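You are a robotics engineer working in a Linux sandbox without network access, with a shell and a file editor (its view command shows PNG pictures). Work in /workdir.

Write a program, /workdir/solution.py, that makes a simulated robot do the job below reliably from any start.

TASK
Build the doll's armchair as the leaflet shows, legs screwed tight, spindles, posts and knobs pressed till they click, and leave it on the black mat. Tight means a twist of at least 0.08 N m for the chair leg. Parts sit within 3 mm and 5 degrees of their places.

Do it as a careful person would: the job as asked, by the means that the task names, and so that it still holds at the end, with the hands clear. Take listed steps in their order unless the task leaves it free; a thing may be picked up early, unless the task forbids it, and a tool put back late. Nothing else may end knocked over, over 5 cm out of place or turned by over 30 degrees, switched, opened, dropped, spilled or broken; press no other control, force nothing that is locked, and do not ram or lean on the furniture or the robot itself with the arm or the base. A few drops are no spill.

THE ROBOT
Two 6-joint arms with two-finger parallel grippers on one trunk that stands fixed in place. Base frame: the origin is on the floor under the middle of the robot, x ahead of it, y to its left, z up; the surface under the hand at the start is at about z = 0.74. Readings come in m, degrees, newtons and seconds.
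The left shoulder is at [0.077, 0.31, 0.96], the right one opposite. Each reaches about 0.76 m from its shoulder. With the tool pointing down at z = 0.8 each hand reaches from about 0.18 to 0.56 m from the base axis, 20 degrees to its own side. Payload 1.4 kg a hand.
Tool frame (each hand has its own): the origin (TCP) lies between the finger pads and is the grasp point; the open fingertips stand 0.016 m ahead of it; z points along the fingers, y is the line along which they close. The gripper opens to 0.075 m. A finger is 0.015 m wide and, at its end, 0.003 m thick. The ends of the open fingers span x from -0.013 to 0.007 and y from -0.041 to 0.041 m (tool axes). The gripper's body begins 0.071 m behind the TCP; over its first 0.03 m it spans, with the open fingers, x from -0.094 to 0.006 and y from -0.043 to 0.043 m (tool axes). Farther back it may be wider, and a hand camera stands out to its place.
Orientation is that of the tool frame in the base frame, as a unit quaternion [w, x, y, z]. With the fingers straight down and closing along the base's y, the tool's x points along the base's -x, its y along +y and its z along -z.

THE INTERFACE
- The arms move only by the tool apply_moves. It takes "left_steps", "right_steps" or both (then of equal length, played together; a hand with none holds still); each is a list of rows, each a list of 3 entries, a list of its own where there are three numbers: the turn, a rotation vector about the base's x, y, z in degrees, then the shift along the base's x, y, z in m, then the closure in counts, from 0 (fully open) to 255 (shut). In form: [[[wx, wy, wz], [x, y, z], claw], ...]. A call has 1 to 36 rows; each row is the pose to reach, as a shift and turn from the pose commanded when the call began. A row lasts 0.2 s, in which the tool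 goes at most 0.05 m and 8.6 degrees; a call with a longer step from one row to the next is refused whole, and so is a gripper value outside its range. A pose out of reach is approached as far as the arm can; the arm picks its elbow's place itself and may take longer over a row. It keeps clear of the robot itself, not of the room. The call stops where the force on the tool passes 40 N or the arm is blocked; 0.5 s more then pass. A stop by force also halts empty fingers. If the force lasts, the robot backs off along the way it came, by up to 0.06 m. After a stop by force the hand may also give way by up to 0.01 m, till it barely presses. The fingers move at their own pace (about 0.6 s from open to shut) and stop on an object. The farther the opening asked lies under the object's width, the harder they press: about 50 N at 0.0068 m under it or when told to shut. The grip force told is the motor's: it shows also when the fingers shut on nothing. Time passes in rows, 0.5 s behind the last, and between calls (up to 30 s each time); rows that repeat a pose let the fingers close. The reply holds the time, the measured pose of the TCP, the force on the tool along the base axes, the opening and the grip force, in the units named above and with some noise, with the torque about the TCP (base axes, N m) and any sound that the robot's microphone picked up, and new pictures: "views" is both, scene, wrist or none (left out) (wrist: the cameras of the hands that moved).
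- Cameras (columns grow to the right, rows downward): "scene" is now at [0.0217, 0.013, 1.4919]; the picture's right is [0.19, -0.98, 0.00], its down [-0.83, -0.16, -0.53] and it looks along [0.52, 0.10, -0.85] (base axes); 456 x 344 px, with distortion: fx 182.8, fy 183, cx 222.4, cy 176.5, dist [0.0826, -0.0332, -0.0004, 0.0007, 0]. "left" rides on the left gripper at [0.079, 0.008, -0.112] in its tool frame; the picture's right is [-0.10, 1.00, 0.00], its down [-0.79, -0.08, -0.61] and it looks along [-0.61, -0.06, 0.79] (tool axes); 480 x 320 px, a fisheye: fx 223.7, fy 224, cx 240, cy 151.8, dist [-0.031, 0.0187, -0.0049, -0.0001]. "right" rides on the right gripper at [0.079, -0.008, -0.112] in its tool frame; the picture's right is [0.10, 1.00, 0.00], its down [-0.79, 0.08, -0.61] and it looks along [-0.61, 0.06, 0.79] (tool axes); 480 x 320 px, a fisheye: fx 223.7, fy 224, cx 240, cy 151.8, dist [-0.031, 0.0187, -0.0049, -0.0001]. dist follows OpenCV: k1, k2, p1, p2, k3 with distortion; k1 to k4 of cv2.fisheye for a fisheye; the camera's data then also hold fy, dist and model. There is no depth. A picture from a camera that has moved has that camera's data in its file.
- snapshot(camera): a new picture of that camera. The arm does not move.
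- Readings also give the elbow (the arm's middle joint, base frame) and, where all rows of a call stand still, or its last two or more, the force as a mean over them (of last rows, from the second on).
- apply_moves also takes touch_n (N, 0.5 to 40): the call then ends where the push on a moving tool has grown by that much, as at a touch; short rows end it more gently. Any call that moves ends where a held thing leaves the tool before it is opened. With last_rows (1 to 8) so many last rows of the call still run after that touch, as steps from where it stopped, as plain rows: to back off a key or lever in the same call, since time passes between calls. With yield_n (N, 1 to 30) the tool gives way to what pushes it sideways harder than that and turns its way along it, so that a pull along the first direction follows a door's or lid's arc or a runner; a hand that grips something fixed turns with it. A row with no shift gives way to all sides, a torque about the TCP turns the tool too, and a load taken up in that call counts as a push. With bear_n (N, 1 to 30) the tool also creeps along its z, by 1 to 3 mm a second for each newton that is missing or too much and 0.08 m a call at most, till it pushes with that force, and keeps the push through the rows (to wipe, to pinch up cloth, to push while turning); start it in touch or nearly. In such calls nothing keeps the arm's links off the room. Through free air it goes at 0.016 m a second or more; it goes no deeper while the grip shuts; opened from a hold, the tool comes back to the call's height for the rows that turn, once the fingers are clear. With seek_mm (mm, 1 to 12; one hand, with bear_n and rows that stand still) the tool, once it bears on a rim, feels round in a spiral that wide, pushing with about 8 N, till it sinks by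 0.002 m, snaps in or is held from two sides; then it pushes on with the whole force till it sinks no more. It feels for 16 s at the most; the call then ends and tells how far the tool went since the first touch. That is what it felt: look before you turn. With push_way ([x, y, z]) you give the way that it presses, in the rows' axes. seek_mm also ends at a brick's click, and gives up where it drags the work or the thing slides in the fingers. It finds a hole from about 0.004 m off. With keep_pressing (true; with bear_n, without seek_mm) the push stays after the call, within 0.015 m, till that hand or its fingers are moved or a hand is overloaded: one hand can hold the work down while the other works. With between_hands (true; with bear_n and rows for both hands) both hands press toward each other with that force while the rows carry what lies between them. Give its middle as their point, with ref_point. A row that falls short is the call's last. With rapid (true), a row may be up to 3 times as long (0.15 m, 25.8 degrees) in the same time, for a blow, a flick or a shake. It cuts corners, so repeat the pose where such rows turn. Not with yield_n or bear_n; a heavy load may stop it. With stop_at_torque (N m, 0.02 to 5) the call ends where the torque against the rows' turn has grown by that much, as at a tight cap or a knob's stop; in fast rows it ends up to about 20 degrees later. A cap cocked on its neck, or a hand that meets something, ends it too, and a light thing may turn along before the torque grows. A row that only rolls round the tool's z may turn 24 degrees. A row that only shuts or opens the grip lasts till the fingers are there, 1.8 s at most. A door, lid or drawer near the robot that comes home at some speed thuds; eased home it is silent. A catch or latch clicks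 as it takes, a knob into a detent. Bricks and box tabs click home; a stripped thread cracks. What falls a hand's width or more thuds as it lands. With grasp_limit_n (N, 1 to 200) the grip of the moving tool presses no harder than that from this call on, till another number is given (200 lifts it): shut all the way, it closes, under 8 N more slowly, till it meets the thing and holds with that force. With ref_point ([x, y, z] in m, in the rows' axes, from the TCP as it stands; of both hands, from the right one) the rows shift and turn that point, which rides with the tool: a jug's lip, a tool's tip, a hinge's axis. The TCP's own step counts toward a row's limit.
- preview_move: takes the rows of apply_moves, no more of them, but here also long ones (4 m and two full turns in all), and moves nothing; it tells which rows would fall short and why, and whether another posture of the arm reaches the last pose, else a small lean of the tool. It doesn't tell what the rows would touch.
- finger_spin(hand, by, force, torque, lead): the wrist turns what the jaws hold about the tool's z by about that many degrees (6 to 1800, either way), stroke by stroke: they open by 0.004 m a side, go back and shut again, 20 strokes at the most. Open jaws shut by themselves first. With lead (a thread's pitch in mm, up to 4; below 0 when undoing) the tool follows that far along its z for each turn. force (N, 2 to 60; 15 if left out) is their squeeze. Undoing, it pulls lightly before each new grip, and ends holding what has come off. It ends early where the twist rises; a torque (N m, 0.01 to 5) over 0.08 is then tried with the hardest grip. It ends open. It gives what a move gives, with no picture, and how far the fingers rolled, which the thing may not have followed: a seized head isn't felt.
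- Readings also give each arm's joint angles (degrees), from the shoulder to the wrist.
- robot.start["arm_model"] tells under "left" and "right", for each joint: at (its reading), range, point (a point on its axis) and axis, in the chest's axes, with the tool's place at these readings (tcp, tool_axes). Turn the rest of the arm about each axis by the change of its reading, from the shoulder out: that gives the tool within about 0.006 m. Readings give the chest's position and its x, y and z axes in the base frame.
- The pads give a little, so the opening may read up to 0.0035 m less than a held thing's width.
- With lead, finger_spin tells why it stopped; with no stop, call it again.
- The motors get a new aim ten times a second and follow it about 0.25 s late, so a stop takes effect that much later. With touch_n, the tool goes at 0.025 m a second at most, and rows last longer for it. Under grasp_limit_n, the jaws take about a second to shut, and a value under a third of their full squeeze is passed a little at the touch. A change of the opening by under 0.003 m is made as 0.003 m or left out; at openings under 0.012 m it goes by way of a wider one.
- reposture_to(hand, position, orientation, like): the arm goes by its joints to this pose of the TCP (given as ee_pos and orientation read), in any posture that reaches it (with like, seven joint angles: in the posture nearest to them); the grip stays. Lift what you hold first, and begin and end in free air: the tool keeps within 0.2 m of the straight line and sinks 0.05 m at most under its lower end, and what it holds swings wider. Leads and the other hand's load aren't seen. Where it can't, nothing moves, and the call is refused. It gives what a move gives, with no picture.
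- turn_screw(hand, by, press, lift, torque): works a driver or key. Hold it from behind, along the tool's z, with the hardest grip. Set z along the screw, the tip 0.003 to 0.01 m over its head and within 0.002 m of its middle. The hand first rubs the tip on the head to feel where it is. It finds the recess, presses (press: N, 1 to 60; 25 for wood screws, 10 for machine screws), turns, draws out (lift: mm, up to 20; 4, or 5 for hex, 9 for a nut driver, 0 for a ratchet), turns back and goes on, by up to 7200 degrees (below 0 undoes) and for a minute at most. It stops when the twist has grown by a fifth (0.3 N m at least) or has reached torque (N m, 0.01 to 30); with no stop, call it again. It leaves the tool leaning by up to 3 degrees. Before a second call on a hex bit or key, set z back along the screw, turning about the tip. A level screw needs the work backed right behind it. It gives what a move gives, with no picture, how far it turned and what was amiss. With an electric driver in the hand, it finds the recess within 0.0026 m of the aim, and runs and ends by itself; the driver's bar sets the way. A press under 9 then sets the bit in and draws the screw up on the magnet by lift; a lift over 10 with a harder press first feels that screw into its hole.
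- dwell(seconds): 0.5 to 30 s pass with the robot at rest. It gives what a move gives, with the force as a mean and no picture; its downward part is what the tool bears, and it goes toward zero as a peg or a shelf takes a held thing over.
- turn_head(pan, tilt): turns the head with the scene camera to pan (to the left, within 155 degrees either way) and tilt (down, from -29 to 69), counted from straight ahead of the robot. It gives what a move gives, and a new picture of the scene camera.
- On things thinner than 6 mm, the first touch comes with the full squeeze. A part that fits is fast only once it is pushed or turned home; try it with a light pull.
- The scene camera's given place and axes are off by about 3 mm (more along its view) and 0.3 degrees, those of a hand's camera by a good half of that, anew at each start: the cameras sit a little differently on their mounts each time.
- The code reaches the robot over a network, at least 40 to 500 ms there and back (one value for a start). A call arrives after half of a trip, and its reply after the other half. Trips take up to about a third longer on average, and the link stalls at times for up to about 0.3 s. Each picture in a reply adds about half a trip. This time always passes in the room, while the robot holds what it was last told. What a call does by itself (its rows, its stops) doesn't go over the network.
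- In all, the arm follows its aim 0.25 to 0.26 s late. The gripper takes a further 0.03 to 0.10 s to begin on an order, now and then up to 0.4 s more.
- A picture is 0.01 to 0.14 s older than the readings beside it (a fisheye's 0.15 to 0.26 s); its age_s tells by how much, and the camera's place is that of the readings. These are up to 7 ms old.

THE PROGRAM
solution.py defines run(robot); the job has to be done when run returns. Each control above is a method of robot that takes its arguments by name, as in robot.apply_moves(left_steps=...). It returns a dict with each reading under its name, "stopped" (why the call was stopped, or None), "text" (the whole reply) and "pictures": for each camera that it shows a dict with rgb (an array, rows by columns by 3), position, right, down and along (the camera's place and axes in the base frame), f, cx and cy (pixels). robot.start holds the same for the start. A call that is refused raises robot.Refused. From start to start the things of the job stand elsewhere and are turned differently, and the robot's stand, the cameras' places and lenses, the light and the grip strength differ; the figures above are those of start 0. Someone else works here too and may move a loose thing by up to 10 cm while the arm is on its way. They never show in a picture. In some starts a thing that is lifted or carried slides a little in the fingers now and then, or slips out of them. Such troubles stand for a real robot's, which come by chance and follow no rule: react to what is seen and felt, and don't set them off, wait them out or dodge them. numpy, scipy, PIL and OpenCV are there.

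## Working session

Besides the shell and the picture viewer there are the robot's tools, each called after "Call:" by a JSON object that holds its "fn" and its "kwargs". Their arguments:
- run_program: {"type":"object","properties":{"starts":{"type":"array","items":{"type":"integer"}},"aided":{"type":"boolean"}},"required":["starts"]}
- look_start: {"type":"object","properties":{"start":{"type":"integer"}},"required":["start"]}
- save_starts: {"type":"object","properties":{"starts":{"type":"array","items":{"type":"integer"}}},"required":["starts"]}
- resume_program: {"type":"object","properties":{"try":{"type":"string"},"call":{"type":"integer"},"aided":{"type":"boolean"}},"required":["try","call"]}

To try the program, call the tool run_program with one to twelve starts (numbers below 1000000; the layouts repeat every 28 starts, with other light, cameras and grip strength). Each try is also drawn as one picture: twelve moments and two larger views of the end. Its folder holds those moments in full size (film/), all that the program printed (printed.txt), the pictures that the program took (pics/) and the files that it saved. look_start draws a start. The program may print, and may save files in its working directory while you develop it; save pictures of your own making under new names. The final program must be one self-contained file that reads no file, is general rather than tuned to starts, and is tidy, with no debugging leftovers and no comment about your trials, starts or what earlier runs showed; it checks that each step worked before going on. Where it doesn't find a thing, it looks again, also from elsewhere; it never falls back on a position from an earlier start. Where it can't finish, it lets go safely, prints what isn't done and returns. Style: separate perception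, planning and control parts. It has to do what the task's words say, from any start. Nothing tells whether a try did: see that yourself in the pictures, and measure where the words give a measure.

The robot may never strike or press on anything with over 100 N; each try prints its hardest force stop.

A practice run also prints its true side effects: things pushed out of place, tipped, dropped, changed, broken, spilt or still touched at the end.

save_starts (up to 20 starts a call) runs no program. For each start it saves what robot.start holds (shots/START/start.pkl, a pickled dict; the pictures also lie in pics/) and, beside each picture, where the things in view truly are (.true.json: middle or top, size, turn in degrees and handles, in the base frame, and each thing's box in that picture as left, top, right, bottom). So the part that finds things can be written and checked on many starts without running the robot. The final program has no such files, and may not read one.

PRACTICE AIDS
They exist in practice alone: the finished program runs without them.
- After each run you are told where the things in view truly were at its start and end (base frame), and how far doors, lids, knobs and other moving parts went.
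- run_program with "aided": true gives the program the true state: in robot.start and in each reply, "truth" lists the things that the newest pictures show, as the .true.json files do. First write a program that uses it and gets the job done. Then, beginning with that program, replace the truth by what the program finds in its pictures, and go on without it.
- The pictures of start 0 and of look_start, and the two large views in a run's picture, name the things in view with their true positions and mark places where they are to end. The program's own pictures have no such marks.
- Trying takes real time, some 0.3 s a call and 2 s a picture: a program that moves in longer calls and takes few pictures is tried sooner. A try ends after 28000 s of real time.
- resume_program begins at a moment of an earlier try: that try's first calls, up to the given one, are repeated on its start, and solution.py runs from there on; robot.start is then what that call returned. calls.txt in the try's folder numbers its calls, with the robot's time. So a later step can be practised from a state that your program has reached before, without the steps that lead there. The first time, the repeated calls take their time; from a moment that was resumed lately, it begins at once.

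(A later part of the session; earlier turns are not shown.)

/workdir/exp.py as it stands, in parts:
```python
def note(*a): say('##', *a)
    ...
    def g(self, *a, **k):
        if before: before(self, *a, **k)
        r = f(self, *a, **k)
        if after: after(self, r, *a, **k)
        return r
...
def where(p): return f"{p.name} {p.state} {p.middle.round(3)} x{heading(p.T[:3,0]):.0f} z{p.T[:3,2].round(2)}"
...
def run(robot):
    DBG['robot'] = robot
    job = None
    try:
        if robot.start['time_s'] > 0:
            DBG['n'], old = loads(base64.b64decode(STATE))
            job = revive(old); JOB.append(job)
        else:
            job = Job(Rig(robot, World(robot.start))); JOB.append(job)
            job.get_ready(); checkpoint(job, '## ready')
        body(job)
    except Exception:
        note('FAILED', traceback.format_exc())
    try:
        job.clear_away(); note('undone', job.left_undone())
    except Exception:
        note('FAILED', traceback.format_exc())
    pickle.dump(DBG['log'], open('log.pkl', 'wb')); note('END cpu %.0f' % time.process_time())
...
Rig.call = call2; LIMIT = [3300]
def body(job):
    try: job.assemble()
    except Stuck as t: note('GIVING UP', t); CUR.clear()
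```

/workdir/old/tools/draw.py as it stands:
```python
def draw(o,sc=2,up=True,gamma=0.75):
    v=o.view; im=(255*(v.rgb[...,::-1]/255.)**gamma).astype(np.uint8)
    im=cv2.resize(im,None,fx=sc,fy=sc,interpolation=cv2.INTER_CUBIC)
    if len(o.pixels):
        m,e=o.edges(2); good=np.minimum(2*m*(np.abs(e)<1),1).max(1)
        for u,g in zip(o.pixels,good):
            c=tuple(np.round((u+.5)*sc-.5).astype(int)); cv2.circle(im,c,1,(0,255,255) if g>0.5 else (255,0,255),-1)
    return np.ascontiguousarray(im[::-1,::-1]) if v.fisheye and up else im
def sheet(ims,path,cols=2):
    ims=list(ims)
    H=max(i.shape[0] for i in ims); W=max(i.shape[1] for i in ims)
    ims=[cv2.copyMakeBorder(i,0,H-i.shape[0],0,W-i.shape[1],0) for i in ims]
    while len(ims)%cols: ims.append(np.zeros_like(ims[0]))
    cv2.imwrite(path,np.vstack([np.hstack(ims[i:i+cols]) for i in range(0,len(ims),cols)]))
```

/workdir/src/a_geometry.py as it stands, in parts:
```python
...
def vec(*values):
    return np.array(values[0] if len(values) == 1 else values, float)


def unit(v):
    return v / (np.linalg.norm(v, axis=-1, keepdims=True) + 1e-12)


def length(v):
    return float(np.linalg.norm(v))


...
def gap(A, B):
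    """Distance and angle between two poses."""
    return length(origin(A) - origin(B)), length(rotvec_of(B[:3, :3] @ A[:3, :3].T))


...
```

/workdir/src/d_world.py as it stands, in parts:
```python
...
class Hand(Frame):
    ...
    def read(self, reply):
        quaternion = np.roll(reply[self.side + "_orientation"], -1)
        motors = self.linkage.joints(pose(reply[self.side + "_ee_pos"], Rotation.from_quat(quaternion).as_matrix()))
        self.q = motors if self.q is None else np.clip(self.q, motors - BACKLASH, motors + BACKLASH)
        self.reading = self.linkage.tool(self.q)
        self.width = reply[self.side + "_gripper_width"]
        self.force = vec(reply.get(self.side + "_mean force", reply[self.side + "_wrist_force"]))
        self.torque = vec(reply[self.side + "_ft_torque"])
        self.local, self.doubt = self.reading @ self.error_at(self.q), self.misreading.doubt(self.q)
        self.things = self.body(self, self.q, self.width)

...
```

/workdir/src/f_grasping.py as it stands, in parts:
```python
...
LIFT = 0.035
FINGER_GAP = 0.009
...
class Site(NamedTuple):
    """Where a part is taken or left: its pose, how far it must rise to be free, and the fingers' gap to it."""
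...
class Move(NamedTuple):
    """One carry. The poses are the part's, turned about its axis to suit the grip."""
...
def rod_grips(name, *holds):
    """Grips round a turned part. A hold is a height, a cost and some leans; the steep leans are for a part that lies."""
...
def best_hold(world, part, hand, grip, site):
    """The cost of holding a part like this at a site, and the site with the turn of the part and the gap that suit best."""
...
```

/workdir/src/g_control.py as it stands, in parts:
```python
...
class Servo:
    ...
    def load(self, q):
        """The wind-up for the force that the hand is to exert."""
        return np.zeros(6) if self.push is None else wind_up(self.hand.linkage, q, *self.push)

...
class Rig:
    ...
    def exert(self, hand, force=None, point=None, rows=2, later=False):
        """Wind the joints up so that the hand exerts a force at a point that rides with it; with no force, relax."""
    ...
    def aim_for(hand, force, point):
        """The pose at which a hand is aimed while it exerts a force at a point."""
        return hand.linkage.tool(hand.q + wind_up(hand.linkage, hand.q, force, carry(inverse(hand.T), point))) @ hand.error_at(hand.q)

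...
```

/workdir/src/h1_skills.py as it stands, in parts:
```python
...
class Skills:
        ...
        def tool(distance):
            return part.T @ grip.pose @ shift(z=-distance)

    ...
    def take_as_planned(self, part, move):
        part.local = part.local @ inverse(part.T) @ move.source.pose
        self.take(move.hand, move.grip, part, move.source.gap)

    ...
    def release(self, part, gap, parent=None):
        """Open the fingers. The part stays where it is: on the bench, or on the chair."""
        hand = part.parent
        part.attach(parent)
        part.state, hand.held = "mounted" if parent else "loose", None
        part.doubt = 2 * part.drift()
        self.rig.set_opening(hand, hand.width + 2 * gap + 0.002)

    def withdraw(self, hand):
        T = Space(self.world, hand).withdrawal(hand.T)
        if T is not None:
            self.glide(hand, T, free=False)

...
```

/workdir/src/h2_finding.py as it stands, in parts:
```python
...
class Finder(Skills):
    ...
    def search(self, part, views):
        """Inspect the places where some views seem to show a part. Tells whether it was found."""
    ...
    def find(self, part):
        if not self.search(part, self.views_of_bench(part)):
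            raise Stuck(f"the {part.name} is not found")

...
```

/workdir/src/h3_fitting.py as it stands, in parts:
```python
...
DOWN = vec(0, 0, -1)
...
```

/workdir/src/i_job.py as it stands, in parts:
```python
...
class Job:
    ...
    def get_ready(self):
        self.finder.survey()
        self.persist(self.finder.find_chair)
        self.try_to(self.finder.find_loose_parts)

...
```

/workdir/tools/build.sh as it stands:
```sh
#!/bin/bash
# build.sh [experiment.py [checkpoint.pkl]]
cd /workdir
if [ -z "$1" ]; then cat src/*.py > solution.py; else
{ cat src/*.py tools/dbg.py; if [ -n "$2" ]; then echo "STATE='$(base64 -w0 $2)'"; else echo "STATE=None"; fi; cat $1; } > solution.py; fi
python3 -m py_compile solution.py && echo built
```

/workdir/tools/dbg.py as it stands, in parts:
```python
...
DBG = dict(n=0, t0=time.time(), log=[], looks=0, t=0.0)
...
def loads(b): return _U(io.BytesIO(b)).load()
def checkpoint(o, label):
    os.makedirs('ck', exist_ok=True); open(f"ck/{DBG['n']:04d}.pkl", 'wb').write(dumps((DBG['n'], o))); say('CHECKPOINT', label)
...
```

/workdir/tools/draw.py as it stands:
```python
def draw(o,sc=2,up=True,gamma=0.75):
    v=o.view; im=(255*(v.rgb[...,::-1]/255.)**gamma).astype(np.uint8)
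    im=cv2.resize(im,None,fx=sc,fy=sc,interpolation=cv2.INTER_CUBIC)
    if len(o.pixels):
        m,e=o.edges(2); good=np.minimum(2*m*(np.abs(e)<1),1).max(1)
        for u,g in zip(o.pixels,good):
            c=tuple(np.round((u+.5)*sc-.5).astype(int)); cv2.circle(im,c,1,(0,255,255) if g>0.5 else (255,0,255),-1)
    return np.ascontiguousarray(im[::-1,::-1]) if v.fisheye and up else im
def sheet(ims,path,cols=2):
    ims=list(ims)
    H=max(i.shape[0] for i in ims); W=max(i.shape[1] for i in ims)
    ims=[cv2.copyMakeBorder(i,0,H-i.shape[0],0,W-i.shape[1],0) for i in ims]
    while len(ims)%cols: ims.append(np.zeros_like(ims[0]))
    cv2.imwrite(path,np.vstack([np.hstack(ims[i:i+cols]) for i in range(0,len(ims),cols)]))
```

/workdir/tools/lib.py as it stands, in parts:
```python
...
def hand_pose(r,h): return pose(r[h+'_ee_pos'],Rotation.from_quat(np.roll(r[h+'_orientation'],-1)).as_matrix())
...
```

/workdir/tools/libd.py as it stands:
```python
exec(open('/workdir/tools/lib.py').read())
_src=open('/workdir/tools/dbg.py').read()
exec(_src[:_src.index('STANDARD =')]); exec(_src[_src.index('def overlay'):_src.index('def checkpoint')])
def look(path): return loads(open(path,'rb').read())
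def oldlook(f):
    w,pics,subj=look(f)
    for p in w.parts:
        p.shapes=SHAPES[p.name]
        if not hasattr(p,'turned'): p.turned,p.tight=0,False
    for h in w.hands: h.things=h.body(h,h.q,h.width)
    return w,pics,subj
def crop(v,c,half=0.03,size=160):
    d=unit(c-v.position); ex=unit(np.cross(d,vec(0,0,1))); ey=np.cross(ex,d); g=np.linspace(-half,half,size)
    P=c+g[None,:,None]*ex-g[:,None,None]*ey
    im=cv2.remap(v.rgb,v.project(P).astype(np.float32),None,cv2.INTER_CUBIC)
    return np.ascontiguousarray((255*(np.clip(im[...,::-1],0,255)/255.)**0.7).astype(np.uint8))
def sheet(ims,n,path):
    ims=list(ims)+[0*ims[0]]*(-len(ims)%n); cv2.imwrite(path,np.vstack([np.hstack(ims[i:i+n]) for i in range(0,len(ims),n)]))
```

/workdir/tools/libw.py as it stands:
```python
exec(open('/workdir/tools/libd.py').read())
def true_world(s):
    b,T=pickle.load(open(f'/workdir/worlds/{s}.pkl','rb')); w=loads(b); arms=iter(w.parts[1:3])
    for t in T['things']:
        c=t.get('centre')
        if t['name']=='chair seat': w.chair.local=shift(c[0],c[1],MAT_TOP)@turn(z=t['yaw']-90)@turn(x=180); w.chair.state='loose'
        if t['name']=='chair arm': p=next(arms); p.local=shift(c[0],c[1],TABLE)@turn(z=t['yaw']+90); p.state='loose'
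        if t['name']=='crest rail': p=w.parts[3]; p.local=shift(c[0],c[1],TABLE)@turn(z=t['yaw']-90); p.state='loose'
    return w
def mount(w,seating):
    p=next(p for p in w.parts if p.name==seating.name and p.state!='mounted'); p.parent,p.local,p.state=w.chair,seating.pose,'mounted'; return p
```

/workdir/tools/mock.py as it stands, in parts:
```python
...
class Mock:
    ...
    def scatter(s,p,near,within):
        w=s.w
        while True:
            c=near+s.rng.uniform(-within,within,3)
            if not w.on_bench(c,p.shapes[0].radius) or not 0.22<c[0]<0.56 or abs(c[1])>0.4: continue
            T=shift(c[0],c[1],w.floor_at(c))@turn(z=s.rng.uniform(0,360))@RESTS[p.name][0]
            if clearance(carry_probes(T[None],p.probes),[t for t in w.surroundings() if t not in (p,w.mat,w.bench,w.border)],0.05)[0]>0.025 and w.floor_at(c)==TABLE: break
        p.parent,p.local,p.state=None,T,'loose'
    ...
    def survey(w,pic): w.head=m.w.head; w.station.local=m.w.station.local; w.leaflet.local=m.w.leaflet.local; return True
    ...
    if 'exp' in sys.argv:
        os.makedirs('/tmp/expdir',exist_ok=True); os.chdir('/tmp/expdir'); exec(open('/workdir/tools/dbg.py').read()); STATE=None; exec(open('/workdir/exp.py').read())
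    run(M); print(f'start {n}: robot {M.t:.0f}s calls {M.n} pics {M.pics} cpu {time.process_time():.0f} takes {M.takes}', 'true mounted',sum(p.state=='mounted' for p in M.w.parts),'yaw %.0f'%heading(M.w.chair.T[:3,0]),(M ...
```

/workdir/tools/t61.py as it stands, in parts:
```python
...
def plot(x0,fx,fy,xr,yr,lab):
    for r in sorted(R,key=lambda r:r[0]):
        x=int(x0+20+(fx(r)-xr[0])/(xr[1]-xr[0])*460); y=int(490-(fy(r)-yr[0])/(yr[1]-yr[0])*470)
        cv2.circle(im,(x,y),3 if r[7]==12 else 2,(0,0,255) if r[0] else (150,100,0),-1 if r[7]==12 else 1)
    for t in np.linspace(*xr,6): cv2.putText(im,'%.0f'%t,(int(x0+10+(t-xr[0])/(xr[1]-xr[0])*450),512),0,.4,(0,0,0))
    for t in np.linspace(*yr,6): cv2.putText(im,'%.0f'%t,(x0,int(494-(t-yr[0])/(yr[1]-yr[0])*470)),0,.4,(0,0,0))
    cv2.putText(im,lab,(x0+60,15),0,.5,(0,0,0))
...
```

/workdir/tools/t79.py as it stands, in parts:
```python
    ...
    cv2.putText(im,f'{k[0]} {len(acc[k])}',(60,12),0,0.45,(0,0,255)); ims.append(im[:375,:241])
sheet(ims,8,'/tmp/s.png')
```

```bash
cd /workdir && cat src/g_control.py
```

```text
# ======================================================================================
# Control: driving soft joints with friction to true poses.
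# ======================================================================================

STIFFNESS = np.radians(vec(80, 80, 80, 10, 10, 10))
FRICTION = vec(0.35, 0.55, 0.75, 0.65, 0.6, 0.55)
FULL_OPENING = 0.075
FULL_SQUEEZE = 200


def claw_for(width):
    return int(np.interp(width, (0, 0.019, 0.0461, FULL_OPENING), (255, 190, 100, 0)))


def wind_up(linkage, q, force, point):
    """How many degrees the joints must be aimed past their place to exert a force at a point given in the tool's axes."""
    lever = linkage.tool(q)[:3, :3] @ point
    return linkage.jacobian(q).T @ np.r_[np.cross(lever, force), force] / STIFFNESS


class Servo:
    """Keeps track of what one arm was told, and aims its joints past their places by what friction takes."""

    def __init__(self, hand):
        self.hand, self.claw, self.trail = hand, 0, []
        self.squeeze, self.settings = FULL_SQUEEZE, {}
        self.bias, self.friction = np.zeros(6), FRICTION.copy()
        self.forget()

    def load(self, q):
        """The wind-up for the force that the hand is to exert."""
        return np.zeros(6) if self.push is None else wind_up(self.hand.linkage, q, *self.push)

    def aims(self, path):
        """Joint aims for a path of joint vectors."""
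        q, lag, out = self.hand.q, self.aim - self.hand.q - self.load(self.hand.q), []
        for step in path:
            lag = np.clip(lag + 5 * (step - q), self.bias - self.friction, self.bias + self.friction)
            out.append(step + lag + self.load(step))
            q = step
        return out

    def correction(self, goal, joints):
        """An aim that brings the chosen joints to the goal and leaves the others stuck."""
        q = self.hand.q
        way = np.sign(goal - q) * joints
        lag = self.aim - q - self.load(q) - self.bias
        lag = np.where(way == 0, lag, way * np.maximum(way * lag, 0.8 * self.friction))
        return q + (goal - q) * joints + lag + self.bias + self.load(q)

    def learn(self, way):
        """After a free move: how far the joints that moved this way stayed behind their aims."""
        lag = self.aim - self.hand.q - self.load(self.hand.q)
        miss = (lag - self.bias - way * self.friction) * np.abs(way)
        if not self.sure:
            self.aim = self.sent = self.aim - miss
            self.sure = bool(np.abs(way).sum() >= 4)
        elif np.abs(miss).max() < 2:
            self.bias += 0.15 * miss
            self.friction = np.clip(self.friction + 0.08 * miss * way, 0.5 * FRICTION, 2 * FRICTION)

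    def forget(self, reached=None):
        """The robot changed the aim by itself: to where the arm is, or to the last of so many rows that were in reach."""
        self.aim = self.sent = self.hand.q + self.bias if reached is None or self.push is None else self.trail[reached]
        self.queue, self.push, self.sure = [], None, False

    def enqueue(self, aims):
        self.queue += [(np.clip(aim, JOINT_LIMITS[:, 0] + 0.5, JOINT_LIMITS[:, 1] - 0.5), self.claw) for aim in aims]
        self.aim = self.queue[-1][0]

    def rows(self):
        """Rows for as much of the queue as one call takes."""
        base = last = self.hand.linkage.tool(self.sent)
        rows, self.trail = [], [self.sent]
        while self.queue and len(rows) < 36:
            aim, claw = self.queue[0]
            T = self.hand.linkage.tool(aim)
            rotvec = rotvec_of(T[:3, :3] @ base[:3, :3].T)
            if length(rotvec) > 150:
                break
            if gap(last, T)[0] > 0.048 or length(rotvec - (rows[-1][0] if rows else 0)) > 8.4:
                self.queue.insert(0, ((self.sent + aim) / 2, claw))
                continue
            rows.append([rotvec.tolist(), (origin(T) - origin(base)).tolist(), claw])
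            self.sent, last = self.queue.pop(0)[0], T
            self.trail.append(self.sent)
        return rows


def paced(hand, corners, step):
    """Joint vectors along straight ways through the corners, about step metres or a row's turn apart, easing in and out."""
    corners = np.vstack([hand.q, *corners])
    tools = hand.linkage.tool(corners)
    spans = np.maximum(np.linalg.norm(np.radians(np.diff(corners, axis=0)) * JOINT_LEVERS, axis=1) / step,
                       [gap(*pair)[1] / 7.3 + 1e-6 for pair in zip(tools, tools[1:])])
    marks = np.r_[0, np.cumsum(spans)]
    count = math.ceil(marks[-1]) + 2
    lengths = np.minimum(1, np.minimum(np.arange(count) + 1, count - np.arange(count)) / 3)
    along = np.cumsum(lengths) / lengths.sum() * marks[-1]
    return list(np.stack([np.interp(along, marks, column) for column in corners.T], 1))


class Rig:
    """The robot's controls, in terms of true poses."""

    def __init__(self, robot, world):
        self.robot, self.world = robot, world
        self.servos = {hand: Servo(hand) for hand in world.hands}
        self.clicked = False

    def call(self, control, **arguments):
        try:
            reply = getattr(self.robot, control)(**arguments)
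        except self.robot.Refused as refusal:
            for servo in self.servos.values():
                servo.forget()
            raise Stuck(f"{control} was refused: {refusal}") from refusal
        if "left_ee_pos" in reply:
            for hand in self.world.hands:
                hand.read(reply)
        self.clicked |= "click" in reply["text"] or "snap" in reply["text"].replace("snapshot", "")
        return reply

    def play(self, hand, aims, later=False):
        """Send joint aims, now or along with the next ones. Tells why the robot stopped, if it did."""
        servo = self.servos[hand]
        servo.enqueue(aims)
        while servo.queue and not later:
            reply = self.call("apply_moves", **{hand.side + "_steps": servo.rows()}, **servo.settings)
            servo.settings = {}
            if reply["stopped"]:
                servo.forget()
                return reply["stopped"]
            if short := re.search(r"out of reach.*?row (\d+).*", reply["text"]):
                servo.forget(int(short[1]) - 1)
                hand.wariness += 0.005 * ("robot's body" in short[0])
                return short[0]
        return None

    def sweep(self, hand, corners, step, free=True):
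        path, servo = paced(hand, corners, step), self.servos[hand]
        stopped = self.play(hand, servo.aims(path))
        if free and not stopped:
            last = path[-1] - path[max(len(path) - 4, 0)]
            servo.learn(np.sign(last) * (np.abs(last) > 0.5))
        return stopped

    def glide(self, hand, *poses, step=0.012, free=True):
        """Move the tool on straight lines through these poses."""
        corners, last = [], hand.T
        for T in poses:
            distance, angle = gap(last, T)
            count = int(max(distance / 0.015, angle / 5)) + 1
            corners += [blend(last, T, (i + 1) / count) for i in range(count)]
            last = T
        corners = hand.joints_for(np.array(corners))
        free_play = leeway(corners)
        if free_play[-1] < -3 or (free_play < -3).sum() > 2:
            raise Stuck(f"a straight move is out of the {hand.side} hand's reach")
        return self.sweep(hand, np.clip(corners[free_play >= -3], *JOINT_LIMITS.T), step, free)

    def travel(self, hand, T, step=0.04):
        """Take the tool to a pose by a free way."""
        goal = hand.joints_for(T)
        if leeway(goal) < 0:
            raise Stuck(f"a pose is out of the {hand.side} hand's reach")
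        stopped = self.sweep(hand, Space(self.world, hand).route(goal), step)
        miss = length(np.radians(goal - hand.q) * JOINT_LEVERS)
        if stopped or miss < 0.012:
            return stopped
        if miss > 0.025:
            self.servos[hand].forget()
        return self.sweep(hand, [goal], step)

    def settle(self, hand, T, points=((0, 0, 0.01),), within=0.0006, slack=0.002, tries=5):
        """Nudge the joints until points of the tool are level with where this pose has them, and about as high."""
        servo = self.servos[hand]
        for _ in range(tries):
            miss = carry(T, points) - carry(hand.T, points)
            if np.abs(miss[:, :2]).max() < within and np.abs(miss[:, 2]).max() < slack and gap(T, hand.T)[1] < 1.0:
                return True
            goal = hand.joints_for(T)
            if leeway(goal) < 0:
                return False
            joints = np.abs(np.radians(goal - hand.q)) * JOINT_LEVERS > within / 3
            if self.play(hand, [servo.correction(goal, joints)] * 2):
                return False
        return False

    def exert(self, hand, force=None, point=None, rows=2, later=False):
        """Wind the joints up so that the hand exerts a force at a point that rides with it; with no force, relax."""
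        servo = self.servos[hand]
        relaxed = servo.aim - servo.load(hand.q)
        if force is None:
            relaxed = np.clip(relaxed, hand.q + servo.bias - servo.friction, hand.q + servo.bias + servo.friction)
        servo.push = None if force is None else (vec(force), carry(inverse(hand.T), point))
        return self.play(hand, list(np.linspace(servo.aim, relaxed + servo.load(hand.q), rows + 1)[1:]), later)

    @staticmethod
    def aim_for(hand, force, point):
        """The pose at which a hand is aimed while it exerts a force at a point."""
        return hand.linkage.tool(hand.q + wind_up(hand.linkage, hand.q, force, carry(inverse(hand.T), point))) @ hand.error_at(hand.q)

    def set_opening(self, hand, width, later=False):
        servo = self.servos[hand]
        servo.claw = claw_for(width)
        return self.play(hand, [servo.aim] * 2, later)

    def shut(self, hand, squeeze=FULL_SQUEEZE, later=False):
        servo = self.servos[hand]
        if squeeze != servo.squeeze:
            servo.squeeze, servo.settings = squeeze, {"grasp_limit_n": squeeze}
        return self.set_opening(hand, 0.0, later)

    def pictures(self, *cameras):
        return {name: self.call("snapshot", camera=name)["pictures"][name] for name in cameras}
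```

```bash
cd /workdir && for s in runs/017_*; do echo -n "$(grep -ac 'apply_moves.*blocked' $s/printed.txt) "; done; echo; cat tools/lib.py | head -20; cat > tools/t80.py <<'E'
exec(open('/workdir/tools/libd.py').read())
import glob,re
rows=[]
for d in sorted(glob.glob('runs/01[78]_*')):
    log=pickle.load(open(d+'/log.pkl','rb'))
    txt=open(d+'/printed.txt',errors='ignore').read()
    pushes={int(m[1]):(float(m[2]),m[3]) for m in re.finditer(r'\[(\d+) [^\]]*\] ##   push ([\d.]+) (\w+)',txt)}
    prev=None
    for n,c,kw,r,sv in log:
        if c=='apply_moves' and n in pushes and prev is not None:
            side='left' if 'left_steps' in kw else 'right'
            st=np.array([np.r_[x[0],x[1]] for x in kw[side+'_steps']])
            dp=vec(r[side+'_ee_pos'])-prev[side+'_ee_pos']
            rows.append((d[5:],n,pushes[n][1],pushes[n][0],1000*length(st[-1,3:]),length(st[-1,:3]),1000*length(dp),1000*dp@unit(st[-1,3:]),r['time_s']-prev['time_s'],bool(r['stopped']),(r['stopped'] or '')[:60]))
        if 'left_ee_pos' in r: prev=r
pickle.dump(rows,open('/tmp/rows.pkl','wb'))
for r in rows:
    if r[9]: print(r[0],r[1],r[2],*['%.1f'%x for x in r[3:9]],r[10][10:])
E
python3 tools/t80.py | head -70
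```

```text
2 4 0 0 6 4 1 3 1 1 6 0 
import pickle,time,glob,sys,os,json
for f in sorted(glob.glob('/workdir/src/*.py')): exec(compile(open(f).read(),f,'exec'))
exec(open('/workdir/tools/draw.py').read())
np.set_printoptions(precision=4, suppress=True, linewidth=200)
def hand_pose(r,h): return pose(r[h+'_ee_pos'],Rotation.from_quat(np.roll(r[h+'_orientation'],-1)).as_matrix())
def rectify(v,o,ex,ey,xr,yr,res=0.00025,grid=0.01,label=''):
    xs=np.arange(xr[0],xr[1],res); ys=np.arange(yr[1],yr[0],-res)
    P=vec(o)+xs[None,:,None]*vec(ex)+ys[:,None,None]*vec(ey)
    im=cv2.remap(v.rgb,v.project(P).astype(np.float32),None,cv2.INTER_CUBIC)
    im=np.ascontiguousarray((255*(np.clip(im[...,::-1],0,255)/255.)**0.7).astype(np.uint8)); ov=im.copy()
    for x in np.arange(math.ceil(xr[0]/grid),xr[1]/grid)*grid:
        u=int(round((x-xr[0])/res)); cv2.line(ov,(u,0),(u,len(ys)),(255,255,255)); cv2.putText(im,'%.0f'%(x*1e3),(u-8,10),0,0.33,(0,255,255))
    for y in np.arange(math.ceil(yr[0]/grid),yr[1]/grid)*grid:
        u=int(round((yr[1]-y)/res)); cv2.line(ov,(0,u),(len(xs),u),(255,255,255)); cv2.putText(im,'%.0f'%(y*1e3),(0,u+3),0,0.33,(0,255,255))
    cv2.putText(im,label,(30,25),0,0.45,(0,0,255))
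    return cv2.addWeighted(im,0.8,ov,0.2,0)
def side(v,foot,zr,w=0.02,res=0.00025,label=''):
    d=vec(foot)-v.position; ex=unit(vec(d[1],-d[0],0)); return rectify(v,foot,ex,(0,0,1),(-w,w),zr,res,0.01,label)
from scipy.spatial import cKDTree
def calibrate(P,free,build,iters=6,sig=2.0,verbose=True):
017_start29 787 knob 12.0 38.0 7.7 8.7 -8.1 3.6  row 12 (left hand): the arm was blocked; the comm
017_start29 836 knob 12.0 35.9 7.6 10.1 -9.3 3.6  row 12 (left hand): the arm was blocked; the comm
017_start31 584 tall 16.0 31.2 6.0 3.3 -3.2 3.9  row 12 (right hand): the arm was blocked; the com
017_start31 861 knob 12.0 41.6 8.0 7.7 -7.3 3.8  row 12 (left hand): the arm was blocked; the comm
017_start31 883 knob 16.0 32.4 6.8 5.6 -4.7 3.9  row 12 (left hand): the arm was blocked; the comm
017_start31 931 knob 12.0 31.5 6.5 4.4 -4.4 3.9  row 12 (right hand): the arm was blocked; the com
017_start36 626 short 12.0 28.1 5.6 8.2 -7.8 3.8  row 12 (left hand): the arm was blocked; the comm
017_start36 687 short 16.0 30.9 6.4 3.8 -3.5 3.7  row 12 (left hand): the arm was blocked; the comm
017_start36 863 knob 12.0 40.4 7.9 6.5 -6.2 3.7  row 12 (left hand): the arm was blocked; the comm
017_start36 890 knob 36.0 18.6 4.8 14.7 -12.8 2.8  row 11 (left hand): the arm was blocked (hand on 
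017_start36 914 knob 20.0 26.8 5.8 7.6 -7.5 3.6  row 12 (right hand): the arm was blocked (hand on
017_start36 964 knob 8.0 41.3 8.1 6.0 -6.0 2.5  row 6 (left hand): the arm was blocked; the comma
017_start37 551 tall 16.0 32.8 6.3 4.9 -4.8 3.8  row 12 (right hand): the arm was blocked; the com
017_start37 611 short 16.0 29.8 5.5 4.3 -4.2 3.8  row 12 (right hand): the arm was blocked; the com
017_start37 806 knob 12.0 42.3 8.0 7.9 -7.4 3.8  row 12 (left hand): the arm was blocked; the comm
017_start37 880 knob 16.0 34.4 7.1 4.3 -4.1 3.8  row 12 (right hand): the arm was blocked; the com
017_start38 733 knob 12.0 44.7 8.4 7.6 -7.1 3.5  row 12 (left hand): the arm was blocked; the comm
017_start42 638 tall 16.0 33.2 6.3 5.7 -5.6 3.9  row 12 (right hand): the arm was blocked; the com
017_start42 1056 knob 8.0 49.2 8.6 5.7 -5.6 2.7  row 6 (right hand): the arm was blocked; the comm
017_start42 1111 knob 16.0 35.2 7.4 10.3 -9.4 4.1  row 12 (left hand): the arm was blocked; the comm
017_start46 919 knob 12.0 41.3 8.1 7.3 -7.1 3.6  row 12 (left hand): the arm was blocked; the comm
017_start47 897 knob 12.0 34.2 7.1 6.7 -6.4 3.8  row 12 (right hand): the arm was blocked; the com
017_start51 605 tall 16.0 31.6 6.5 4.6 -4.5 3.5  row 12 (left hand): the arm was blocked; the comm
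017_start51 702 short 40.0 15.8 3.0 16.8 -16.2 2.1  row 8 (right hand): the arm was blocked (hand on 
017_start51 728 short 12.0 40.8 7.8 8.1 -7.3 3.6  row 12 (right hand): the arm was blocked; the com
017_start51 952 knob 8.0 44.5 8.3 6.0 -5.7 2.3  row 6 (left hand): the arm was blocked; the comma
017_start51 1028 knob 12.0 44.8 8.4 6.5 -6.3 3.5  row 12 (right hand): the arm was blocked; the com
017_start51 1051 knob 16.0 36.4 7.2 6.2 -6.1 3.5  row 12 (right hand): the arm was blocked; the com
018_start58 664 short 16.9 14.3 2.7 4.8 -4.7 2.4  row 5 (right hand): the arm was blocked; the comm
018_start58 953 knob 12.3 15.2 3.2 9.7 -9.4 2.4  row 5 (left hand): the arm was blocked; the comma
018_start58 983 knob 22.8 13.4 3.1 9.8 -9.2 2.4  row 5 (left hand): the arm was blocked (hand on s
018_start58 998 knob 11.6 15.0 3.0 5.0 -4.7 2.4  row 5 (left hand): the arm was blocked; the comma
018_start58 1025 knob 27.9 13.0 3.1 13.7 -12.0 2.5  row 5 (left hand): the arm was blocked (hand on s
018_start58 1052 knob 17.8 13.8 3.0 7.9 -7.8 2.3  row 5 (right hand): the arm was blocked (hand on 
018_start60 974 knob 9.7 15.2 3.0 6.6 -6.1 2.1  row 5 (left hand): the arm was blocked; the comma
018_start60 998 knob 8.5 15.5 3.0 5.0 -4.9 2.1  row 5 (right hand): the arm was blocked; the comm
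018_start60 1022 knob 10.6 15.0 3.1 7.3 -7.0 2.1  row 5 (left hand): the arm was blocked; the comma
018_start60 1046 knob 14.1 14.8 3.2 7.4 -6.9 2.1  row 5 (left hand): the arm was blocked; the comma
018_start60 1068 knob 5.7 15.7 2.8 2.1 -2.0 2.0  row 5 (right hand): the arm was blocked; the comm
018_start60 1092 knob 8.3 15.1 2.8 6.5 -6.3 2.0  row 5 (left hand): the arm was blocked; the comma
018_start61 835 knob 11.0 13.9 2.6 10.2 -9.7 2.1  row 5 (left hand): the arm was blocked; the comma
018_start61 866 knob 21.4 13.0 3.0 9.7 -9.2 2.1  row 5 (right hand): the arm was blocked; the comm
018_start61 893 knob 18.6 13.4 3.0 8.7 -8.2 2.2  row 5 (right hand): the arm was blocked; the comm
018_start61 913 knob 19.4 12.8 3.0 9.7 -9.4 2.2  row 5 (right hand): the arm was blocked; the comm
018_start62 516 tall 12.7 14.1 2.6 5.2 -4.9 2.3  row 5 (right hand): the arm was blocked; the comm
018_start62 612 short 14.3 14.1 2.5 5.2 -4.9 2.2  row 5 (right hand): the arm was blocked; the comm
018_start62 786 knob 10.6 14.6 2.7 10.8 -10.0 2.3  row 5 (left hand): the arm was blocked; the comma
018_start62 851 knob 13.0 14.3 3.0 13.2 -12.1 2.3  row 5 (left hand): the arm was blocked; the comma
018_start62 880 knob 13.2 14.4 2.9 7.4 -7.1 2.3  row 5 (right hand): the arm was blocked; the comm
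018_start62 905 knob 18.4 13.6 3.0 7.8 -7.2 2.3  row 5 (right hand): the arm was blocked (hand on 
018_start62 930 knob 9.9 14.7 2.8 7.8 -7.6 2.3  row 5 (right hand): the arm was blocked; the comm
018_start63 961 knob 6.9 15.3 2.8 5.2 -5.2 2.1  row 5 (left hand): the arm was blocked; the comma
018_start63 988 knob 17.1 13.5 2.8 4.9 -4.7 2.3  row 5 (right hand): the arm was blocked (hand on 
018_start63 1023 knob 9.7 15.0 3.0 6.8 -6.7 2.1  row 5 (left hand): the arm was blocked; the comma
018_start63 1050 knob 14.6 14.4 3.0 4.9 -4.4 2.1  row 5 (right hand): the arm was blocked; the comm
018_start67 817 knob 8.5 14.9 2.9 7.0 -6.7 2.4  row 5 (left hand): the arm was blocked; the comma
018_start67 901 knob 10.8 14.9 3.2 8.9 -8.3 2.4  row 5 (left hand): the arm was blocked; the comma
018_start67 932 knob 19.2 13.4 2.9 7.5 -7.4 2.3  row 5 (right hand): the arm was blocked; the comm
018_start67 957 knob 16.0 13.6 2.9 7.5 -7.5 2.3  row 5 (right hand): the arm was blocked (hand on 
018_start67 983 knob 14.4 14.6 3.1 3.7 -3.1 2.4  row 5 (right hand): the arm was blocked; the comm
018_start68 859 knob 9.5 14.9 2.8 10.1 -9.5 2.2  row 5 (left hand): the arm was blocked; the comma
018_start68 914 knob 11.9 14.7 3.1 4.8 -4.6 2.1  row 5 (left hand): the arm was blocked; the comma
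018_start69 874 knob 8.8 15.3 3.0 6.7 -6.3 2.2  row 5 (left hand): the arm was blocked; the comma
018_start69 902 knob 18.0 13.3 2.9 7.9 -7.9 2.1  row 5 (right hand): the arm was blocked (hand on 
018_start69 959 knob 8.9 15.2 3.0 8.8 -8.5 2.2  row 5 (left hand): the arm was blocked; the comma
018_start71 606 tall 14.4 14.2 2.7 4.6 -4.3 2.1  row 5 (right hand): the arm was blocked; the comm
018_start71 669 short 18.2 13.8 2.6 4.9 -4.8 2.1  row 5 (right hand): the arm was blocked; the comm
018_start71 898 knob 10.9 14.3 2.7 11.4 -10.9 2.1  row 5 (left hand): the arm was blocked; the comma
018_start72 903 knob 9.4 14.7 2.8 9.7 -9.1 2.4  row 5 (left hand): the arm was blocked; the comma
018_start72 932 knob 18.1 13.8 2.9 6.4 -6.4 2.5  row 5 (right hand): the arm was blocked (hand on 
```

```bash
cd /workdir && cat > tools/t80.py <<'E'
exec(open('/workdir/tools/libd.py').read())
import glob,re
rows=[]
W=loads(open(sorted(glob.glob('runs/018_start61/ck/*'))[0],'rb').read())[1].world
for d in sorted(glob.glob('runs/01[78]_*')):
    log=pickle.load(open(d+'/log.pkl','rb'))
    txt=open(d+'/printed.txt',errors='ignore').read()
    pushes={int(m[1]):(float(m[2]),m[3]) for m in re.finditer(r'\[(\d+) [^\]]*\] ##   push ([\d.]+) (\w+)',txt)}
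    prev=pp=None
    for n,c,kw,r,sv in log:
        if c=='apply_moves' and n in pushes and prev is not None:
            side='left' if 'left_steps' in kw else 'right'; h=W.hands[side=='right']
            st=np.array([np.r_[x[0],x[1]] for x in kw[side+'_steps']])
            aim,q,load,_=sv[side]; q0=hand_pose(prev,side)
            A=h.linkage.tool(aim)
            dp=vec(r[side+'_ee_pos'])-prev[side+'_ee_pos']; dp0=vec(prev[side+'_ee_pos'])-pp[side+'_ee_pos']
            ref=q0 if r['stopped'] else hand_pose(r,side)
            rows.append(dict(run=d[5:],n=n,part=pushes[n][1],f=pushes[n][0],step=1000*length(st[-1,3:]),lag=1000*gap(A,ref)[0],ang=gap(A,ref)[1],jl=aim-psv[side][1],prog=1000*dp@unit(st[-1,3:]),prog0=1000*dp0@unit(st[-1,3:]),F=length(prev[side+'_wrist_force']),dt=r['time_s']-prev['time_s'],stop=r['stopped'] or '',rows=len(st),snap='snap' in txt[txt.find(f'[{n} '):][:80],turn=length(st[-1,:3])))
        if 'left_ee_pos' in r: pp,prev,psv=prev,r,sv
pickle.dump(rows,open('/tmp/rows.pkl','wb'))
import matplotlib; matplotlib.use('Agg'); import matplotlib.pyplot as plt
fig,ax=plt.subplots(2,2,figsize=(13,9))
for a,run in zip(ax,('017','018')):
    R=[r for r in rows if r['run'].startswith(run)]
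    for sel,col,s in ((lambda r:not r['stop'],'0.6',6),(lambda r:r['stop'] and 'outside' not in r['stop'],'r',20),(lambda r:'outside' in r['stop'],'b',20)):
        S=[r for r in R if sel(r)]
        a[0].scatter([r['lag'] for r in S],[r['F'] for r in S],c=col,s=s); a[1].scatter([r['lag'] for r in S],[r['ang'] for r in S],c=col,s=s)
    a[0].set_xlabel('lag mm'); a[0].set_ylabel('F before'); a[1].set_ylabel('lag deg')
plt.tight_layout(); plt.savefig('/tmp/s.png',dpi=80)
E
python3 tools/t80.py 2>&1 | tail -5
```

```text
Traceback (most recent call last):
  File "/workdir/tools/t80.py", line 21, in <module>
    import matplotlib; matplotlib.use('Agg'); import matplotlib.pyplot as plt
    ^^^^^^^^^^^^^^^^^
ModuleNotFoundError: No module named 'matplotlib'
```

```bash
cd /workdir && cat > tools/plot.py <<'E'
def scatter(groups,xl='',yl='',size=(620,420)):
    im=np.full((size[1],size[0],3),255,np.uint8); P=np.vstack([g[0] for g in groups if len(g[0])]); lo,hi=P.min(0),P.max(0); pad=(hi-lo)*.04; lo,hi=lo-pad,hi+pad
    f=lambda p:(int(40+(p[0]-lo[0])/(hi[0]-lo[0])*(size[0]-50)),int(size[1]-25-(p[1]-lo[1])/(hi[1]-lo[1])*(size[1]-35)))
    for k in (0,1):
        st=10**np.floor(np.log10((hi[k]-lo[k])/2)); st*=2 if (hi[k]-lo[k])/st>12 else 1
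        for v in np.arange(np.ceil(lo[k]/st)*st,hi[k],st):
            a,b=lo.copy(),hi.copy(); a[k]=b[k]=v; cv2.line(im,f(a),f(b),(225,225,225)); cv2.putText(im,'%g'%round(v,6),(f(a)[0]-(8 if k==0 else 36),f(a)[1]+(14 if k==0 else 4)),0,.4,(0,0,0))
    for pts,col,r in groups:
        for p in pts: cv2.circle(im,f(p),r,col,-1)
    cv2.putText(im,f'x: {xl}  y: {yl}',(50,20),0,.5,(0,0,0)); return im
E
python3 - <<'E'
exec(open('/workdir/tools/libd.py').read()); exec(open('/workdir/tools/plot.py').read())
rows=pickle.load(open('/tmp/rows.pkl','rb')); out=[]
for run in ('017','018'):
    R=[r for r in rows if r['run'].startswith(run)]
    G=[([r for r in R if not r['stop']],(150,150,150),1),([r for r in R if r['stop'] and 'outside' not in r['stop']],(0,0,255),3),([r for r in R if 'outside' in r['stop']],(255,0,0),3)]
    out.append(np.hstack([scatter([(np.array([(r[a],r[b]) for r in S]),c,s) for S,c,s in G],a,b+' '+run) for a,b in (('lag','F'),('lag','ang'))]))
cv2.imwrite('/tmp/s.png',np.vstack(out))
E
```

```text
(no output)
```

View /tmp/s.png

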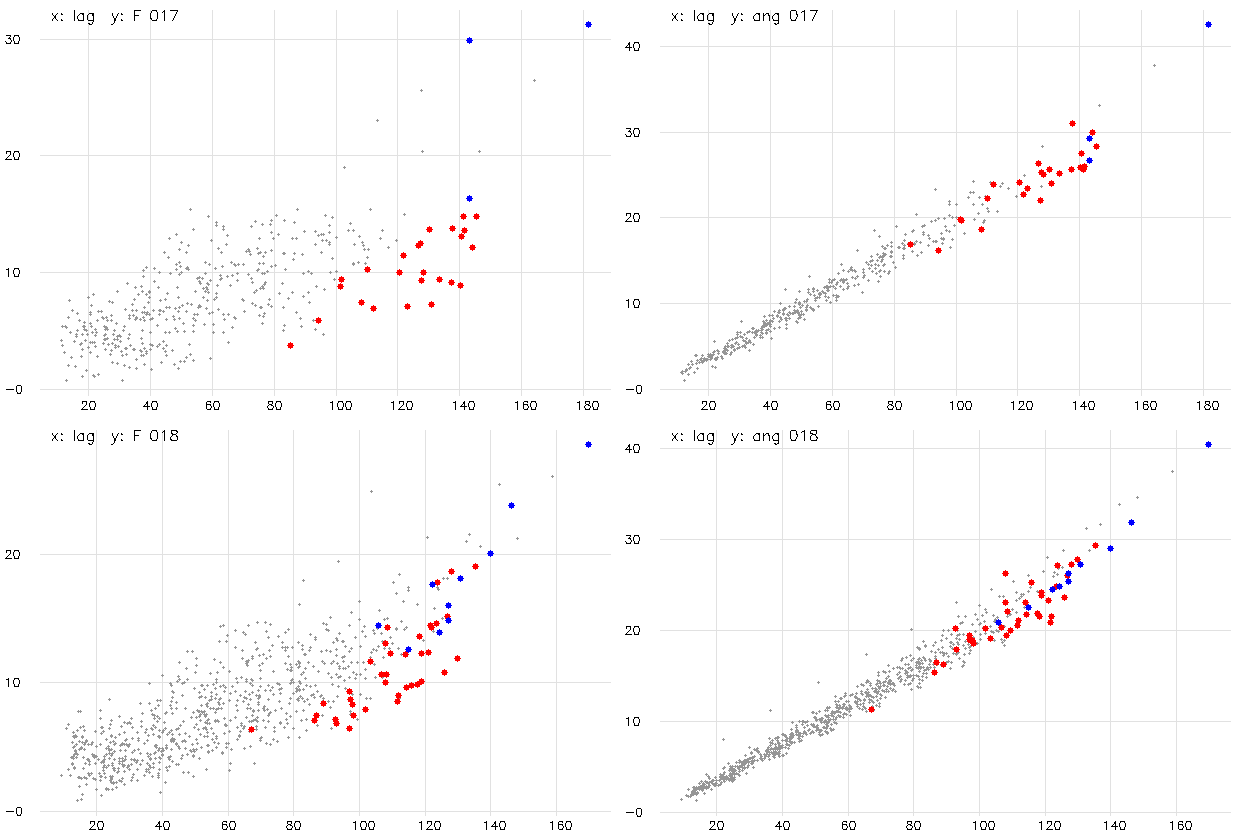

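```bash
cd /workdir && python3 - <<'E'
import pickle,re,glob,numpy as np
rows=pickle.load(open('/tmp/rows.pkl','rb'))
print([(r['run'],r['rows'],r['stop'][:18],round(r['lag'])) for r in rows if r['stop'] and int(re.search(r'row (\d+)',r['stop'])[1])!=r['rows']])
import collections
D=collections.defaultdict(list)
for r in rows:
    if r['snap'] and r['part']=='knob': D[r['run']].append('%.0f(c%.1f)'%(r['f'],r['lag']/r['f']))
    elif r['stop'] and r['part']=='knob': D[r['run']].append('x%.0f(c%.1f)'%(r['f'],r['lag']/r['f']))
for k,v in D.items(): print(k,*v)
for part in ('spindle','tall','short'): print(part,sorted(round(r['f']) for r in rows if r['snap'] and r['part']==part and r['run'][:3]=='018'), 'c',np.percentile([r['lag']/r['f'] for r in rows if r['snap'] and r['part']==part],[0,50,90,100]).round(1))
E
grep -ah "blocked" runs/*/printed.txt | grep -a apply_moves | sed 's/.*stopped in row//; s/(left/(X/; s/(right/(X/; s/; the comm.*//' | sort | uniq -c | sort -rn | head -20
```

```text
[('017_start36', 12, 'stopped in row 11 ', 182), ('017_start51', 12, 'stopped in row 8 (', 143)]
017_start29 x12(c10.1) 16(c6.1) x12(c9.4) 16(c6.1)
017_start31 x12(c11.1) 16(c8.6) x12(c8.4) 16(c6.1)
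017_start36 x12(c10.7) x36(c5.0) x20(c7.2) 16(c6.3) x8(c10.7) 16(c6.5)
017_start37 x12(c10.9) 16(c7.2) 16(c8.8)
017_start38 x12(c11.7) 16(c6.7) 12(c7.7)
017_start42 x8(c13.5) 16(c7.1) x16(c9.0) 16(c6.5)
017_start46 16(c5.4) x12(c10.6) 16(c5.0)
017_start47 x12(c9.2) 16(c6.6) 16(c5.8)
017_start51 x8(c11.8) 16(c4.9) x12(c11.4) 16(c9.1)
018_start58 x12(c9.3) x23(c6.1) x12(c8.9) x28(c5.3) x18(c6.9)
018_start60 11(c6.7) x10(c10.1) x9(c10.2) x11(c9.1) x14(c7.6) x6(c11.8) x8(c10.7)
018_start61 x11(c11.5) x21(c6.3) x19(c6.9) x19(c6.4) 21(c5.9) 15(c8.1)
018_start62 x11(c11.1) 17(c5.5) x13(c8.9) x13(c9.2) x18(c7.1) x10(c10.8) 15(c6.1)
018_start63 x7(c12.6) 17(c7.3) x10(c10.0) 15(c8.4)
018_start67 x9(c10.9) 17(c5.8) x11(c8.6) x19(c6.6) x16(c7.2) 14(c9.0)
018_start68 x10(c11.7) 17(c4.8) 12(c9.1)
018_start69 x9(c11.1) x18(c7.1) 15(c5.8) x9(c10.9) 16(c6.0)
018_start71 x11(c10.5) 14(c5.9) 16(c7.9)
018_start72 x9(c11.8) x18(c7.0) x14(c7.5) 17(c7.4) x12(c9.5) x13(c8.2) x12(c8.7) 27(c3.8)
018_start81 x12(c9.6) x33(c5.2) 29(c4.8)
spindle [13, 14, 14, 15, 15, 15, 15, 15, 15, 15, 15, 15, 16, 16, 16, 16, 16, 16, 16, 16, 16, 16, 17, 17, 17, 17, 17, 17, 18, 18, 18, 18, 20] c [2.9 4.7 6.5 7.8]
tall [13, 14, 15, 15, 15, 15, 16, 16, 16, 16, 16, 16, 16, 16, 17, 17, 17, 17, 17, 18, 19, 19] c [2.7 4.9 7.6 8.9]
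short [12, 12, 13, 14, 14, 14, 14, 14, 14, 15, 15, 15, 15, 16, 16, 16, 16, 17, 18, 18, 18, 20] c [2.9 5.2 7.3 8.5]
     38  5 (X hand): the arm was blocked
     22  12 (X hand): the arm was blocked
     11  4 (X hand): the arm was blocked
     10  5 (X hand): the arm was blocked (hand on something outside)
      3  6 (X hand): the arm was blocked
      3  4 (X hand): the arm was blocked (hand on something outside)
      1  8 (X hand): the arm was blocked (hand on something outside)
      1  6 (X hand): the arm was blocked (hand on something outside)
      1  32 (X hand): the arm was blocked (hand on something outside)
      1  2 (X hand): the arm was blocked (hand on something outside)
      1  12 (X hand): the arm was blocked (hand on something outside)
      1  11 (X hand): the arm was blocked (hand on something outside)
```

```bash
cd /workdir && cp exp.py exp_full.py && python3 - <<'E'
s=open('exp.py').read()
s=s.replace("job.get_ready(); checkpoint(job, '## ready')","job.finder.survey()")
s=s[:s.index('def body(job):')]+'''def body(job):
    w, rig, F = job.world, job.rig, job.fitter
    hand = w.hands[1]
    opts = [(best_hold(w, p, hand, g, Site(p.T, LIFT)), p, g) for p in w.parts if p.name in ('tall post', 'spindle') for g in rod_grips(p.name, (125, 0, (75, 90)))]
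    (cost, site), part, grip = min(opts, key=lambda o: o[0][0])
    note('cost', cost, where(part))
    F.take_as_planned(part, Move(hand, grip, site, site, True))
    for up, down, f in ((20, 10, 10), (20, 10, 14), (20, 10, 18), (20, 10, 22), (12, 10, 22), (20, 10, 26), (20, 10, 30)):
        A = rig.aim_for(hand, f * DOWN, hand.position)
        n = DBG['n']
        rig.exert(hand, f * DOWN, hand.position, rows=up, later=True); peak = rig.servos[hand].aim
        rig.exert(hand, f * DOWN, hand.position, rows=3, later=True)
        r = rig.exert(hand, rows=down)
        note('force', f, 'lag', gap(A, hand.T), 'peak', peak.round(0), 'calls', DBG['n'] - n, 'stop', r, 'F', hand.force, 'pos', hand.position)
    F.release(part, FINGER_GAP); F.withdraw(hand)
'''
open('exp3.py','w').write(s)
E
export OMP_NUM_THREADS=1; bash tools/build.sh exp3.py; sed "s#/workdir/exp.py#/workdir/exp3.py#" tools/mock.py > /tmp/mock3.py; timeout 300 python3 /tmp/mock3.py 4 fast exp 2>&1 | grep -a -A8 "##" | grep -a "##\|Error" | cut -c1-220
```

```text
built
[22 45s w1] ## cost 0.36932853968176615 tall post racked [ 0.538 -0.343  0.84 ] x0 z[0. 0. 1.]
[29 59s w1] ##  took right  tall post held [ 0.538 -0.344  0.84 ] x15 z[0. 0. 1.] lean 75 w 11.7
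[30 67s w1] ## force 10 lag (0.07607673723798358, 15.101087672104423) peak [-14.  29. 139. -44.  27.  -8.] calls 1 stop None F [0. 0. 0.] pos [ 0.524  -0.3491  0.8633]
[31 74s w1] ## force 14 lag (0.1201774139711687, 23.578020446871) peak [-14.  30. 140. -39.  26.  -8.] calls 1 stop None F [0. 0. 0.] pos [ 0.524  -0.3491  0.8633]
[32 82s w1] ## force 18 lag (0.15363800874267802, 30.313681288081156) peak [-14.  32. 141. -35.  26.  -8.] calls 1 stop None F [0. 0. 0.] pos [ 0.524  -0.3491  0.8632]
[33 89s w1] ## force 22 lag (0.18647584370953152, 37.047368006644284) peak [-14.  33. 142. -30.  25.  -8.] calls 1 stop None F [0. 0. 0.] pos [ 0.524  -0.3491  0.8631]
[34 95s w1] ## force 22 lag (0.18645803334795877, 37.043520121928694) peak [-14.  33. 142. -30.  25.  -8.] calls 1 stop None F [0. 0. 0.] pos [ 0.5239 -0.3491  0.863 ]
[35 103s w1] ## force 26 lag (0.21855170957818143, 43.7743782415359) peak [-14.  34. 143. -26.  25.  -8.] calls 1 stop None F [0. 0. 0.] pos [ 0.5239 -0.3491  0.863 ]
[36 110s w1] ## force 30 lag (0.24978803421066595, 50.502947761551816) peak [-14.  35. 144. -21.  24.  -8.] calls 1 stop None F [0. 0. 0.] pos [ 0.5239 -0.3491  0.8629]
[41 123s w1] ## undone ['4 x leg', '3 x spindle', '2 x tall post', '2 x short post', '2 x arm', '1 x crest', '2 x knob', 'standing the chair on the mat']
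[41 123s w1] ## END cpu 2
```

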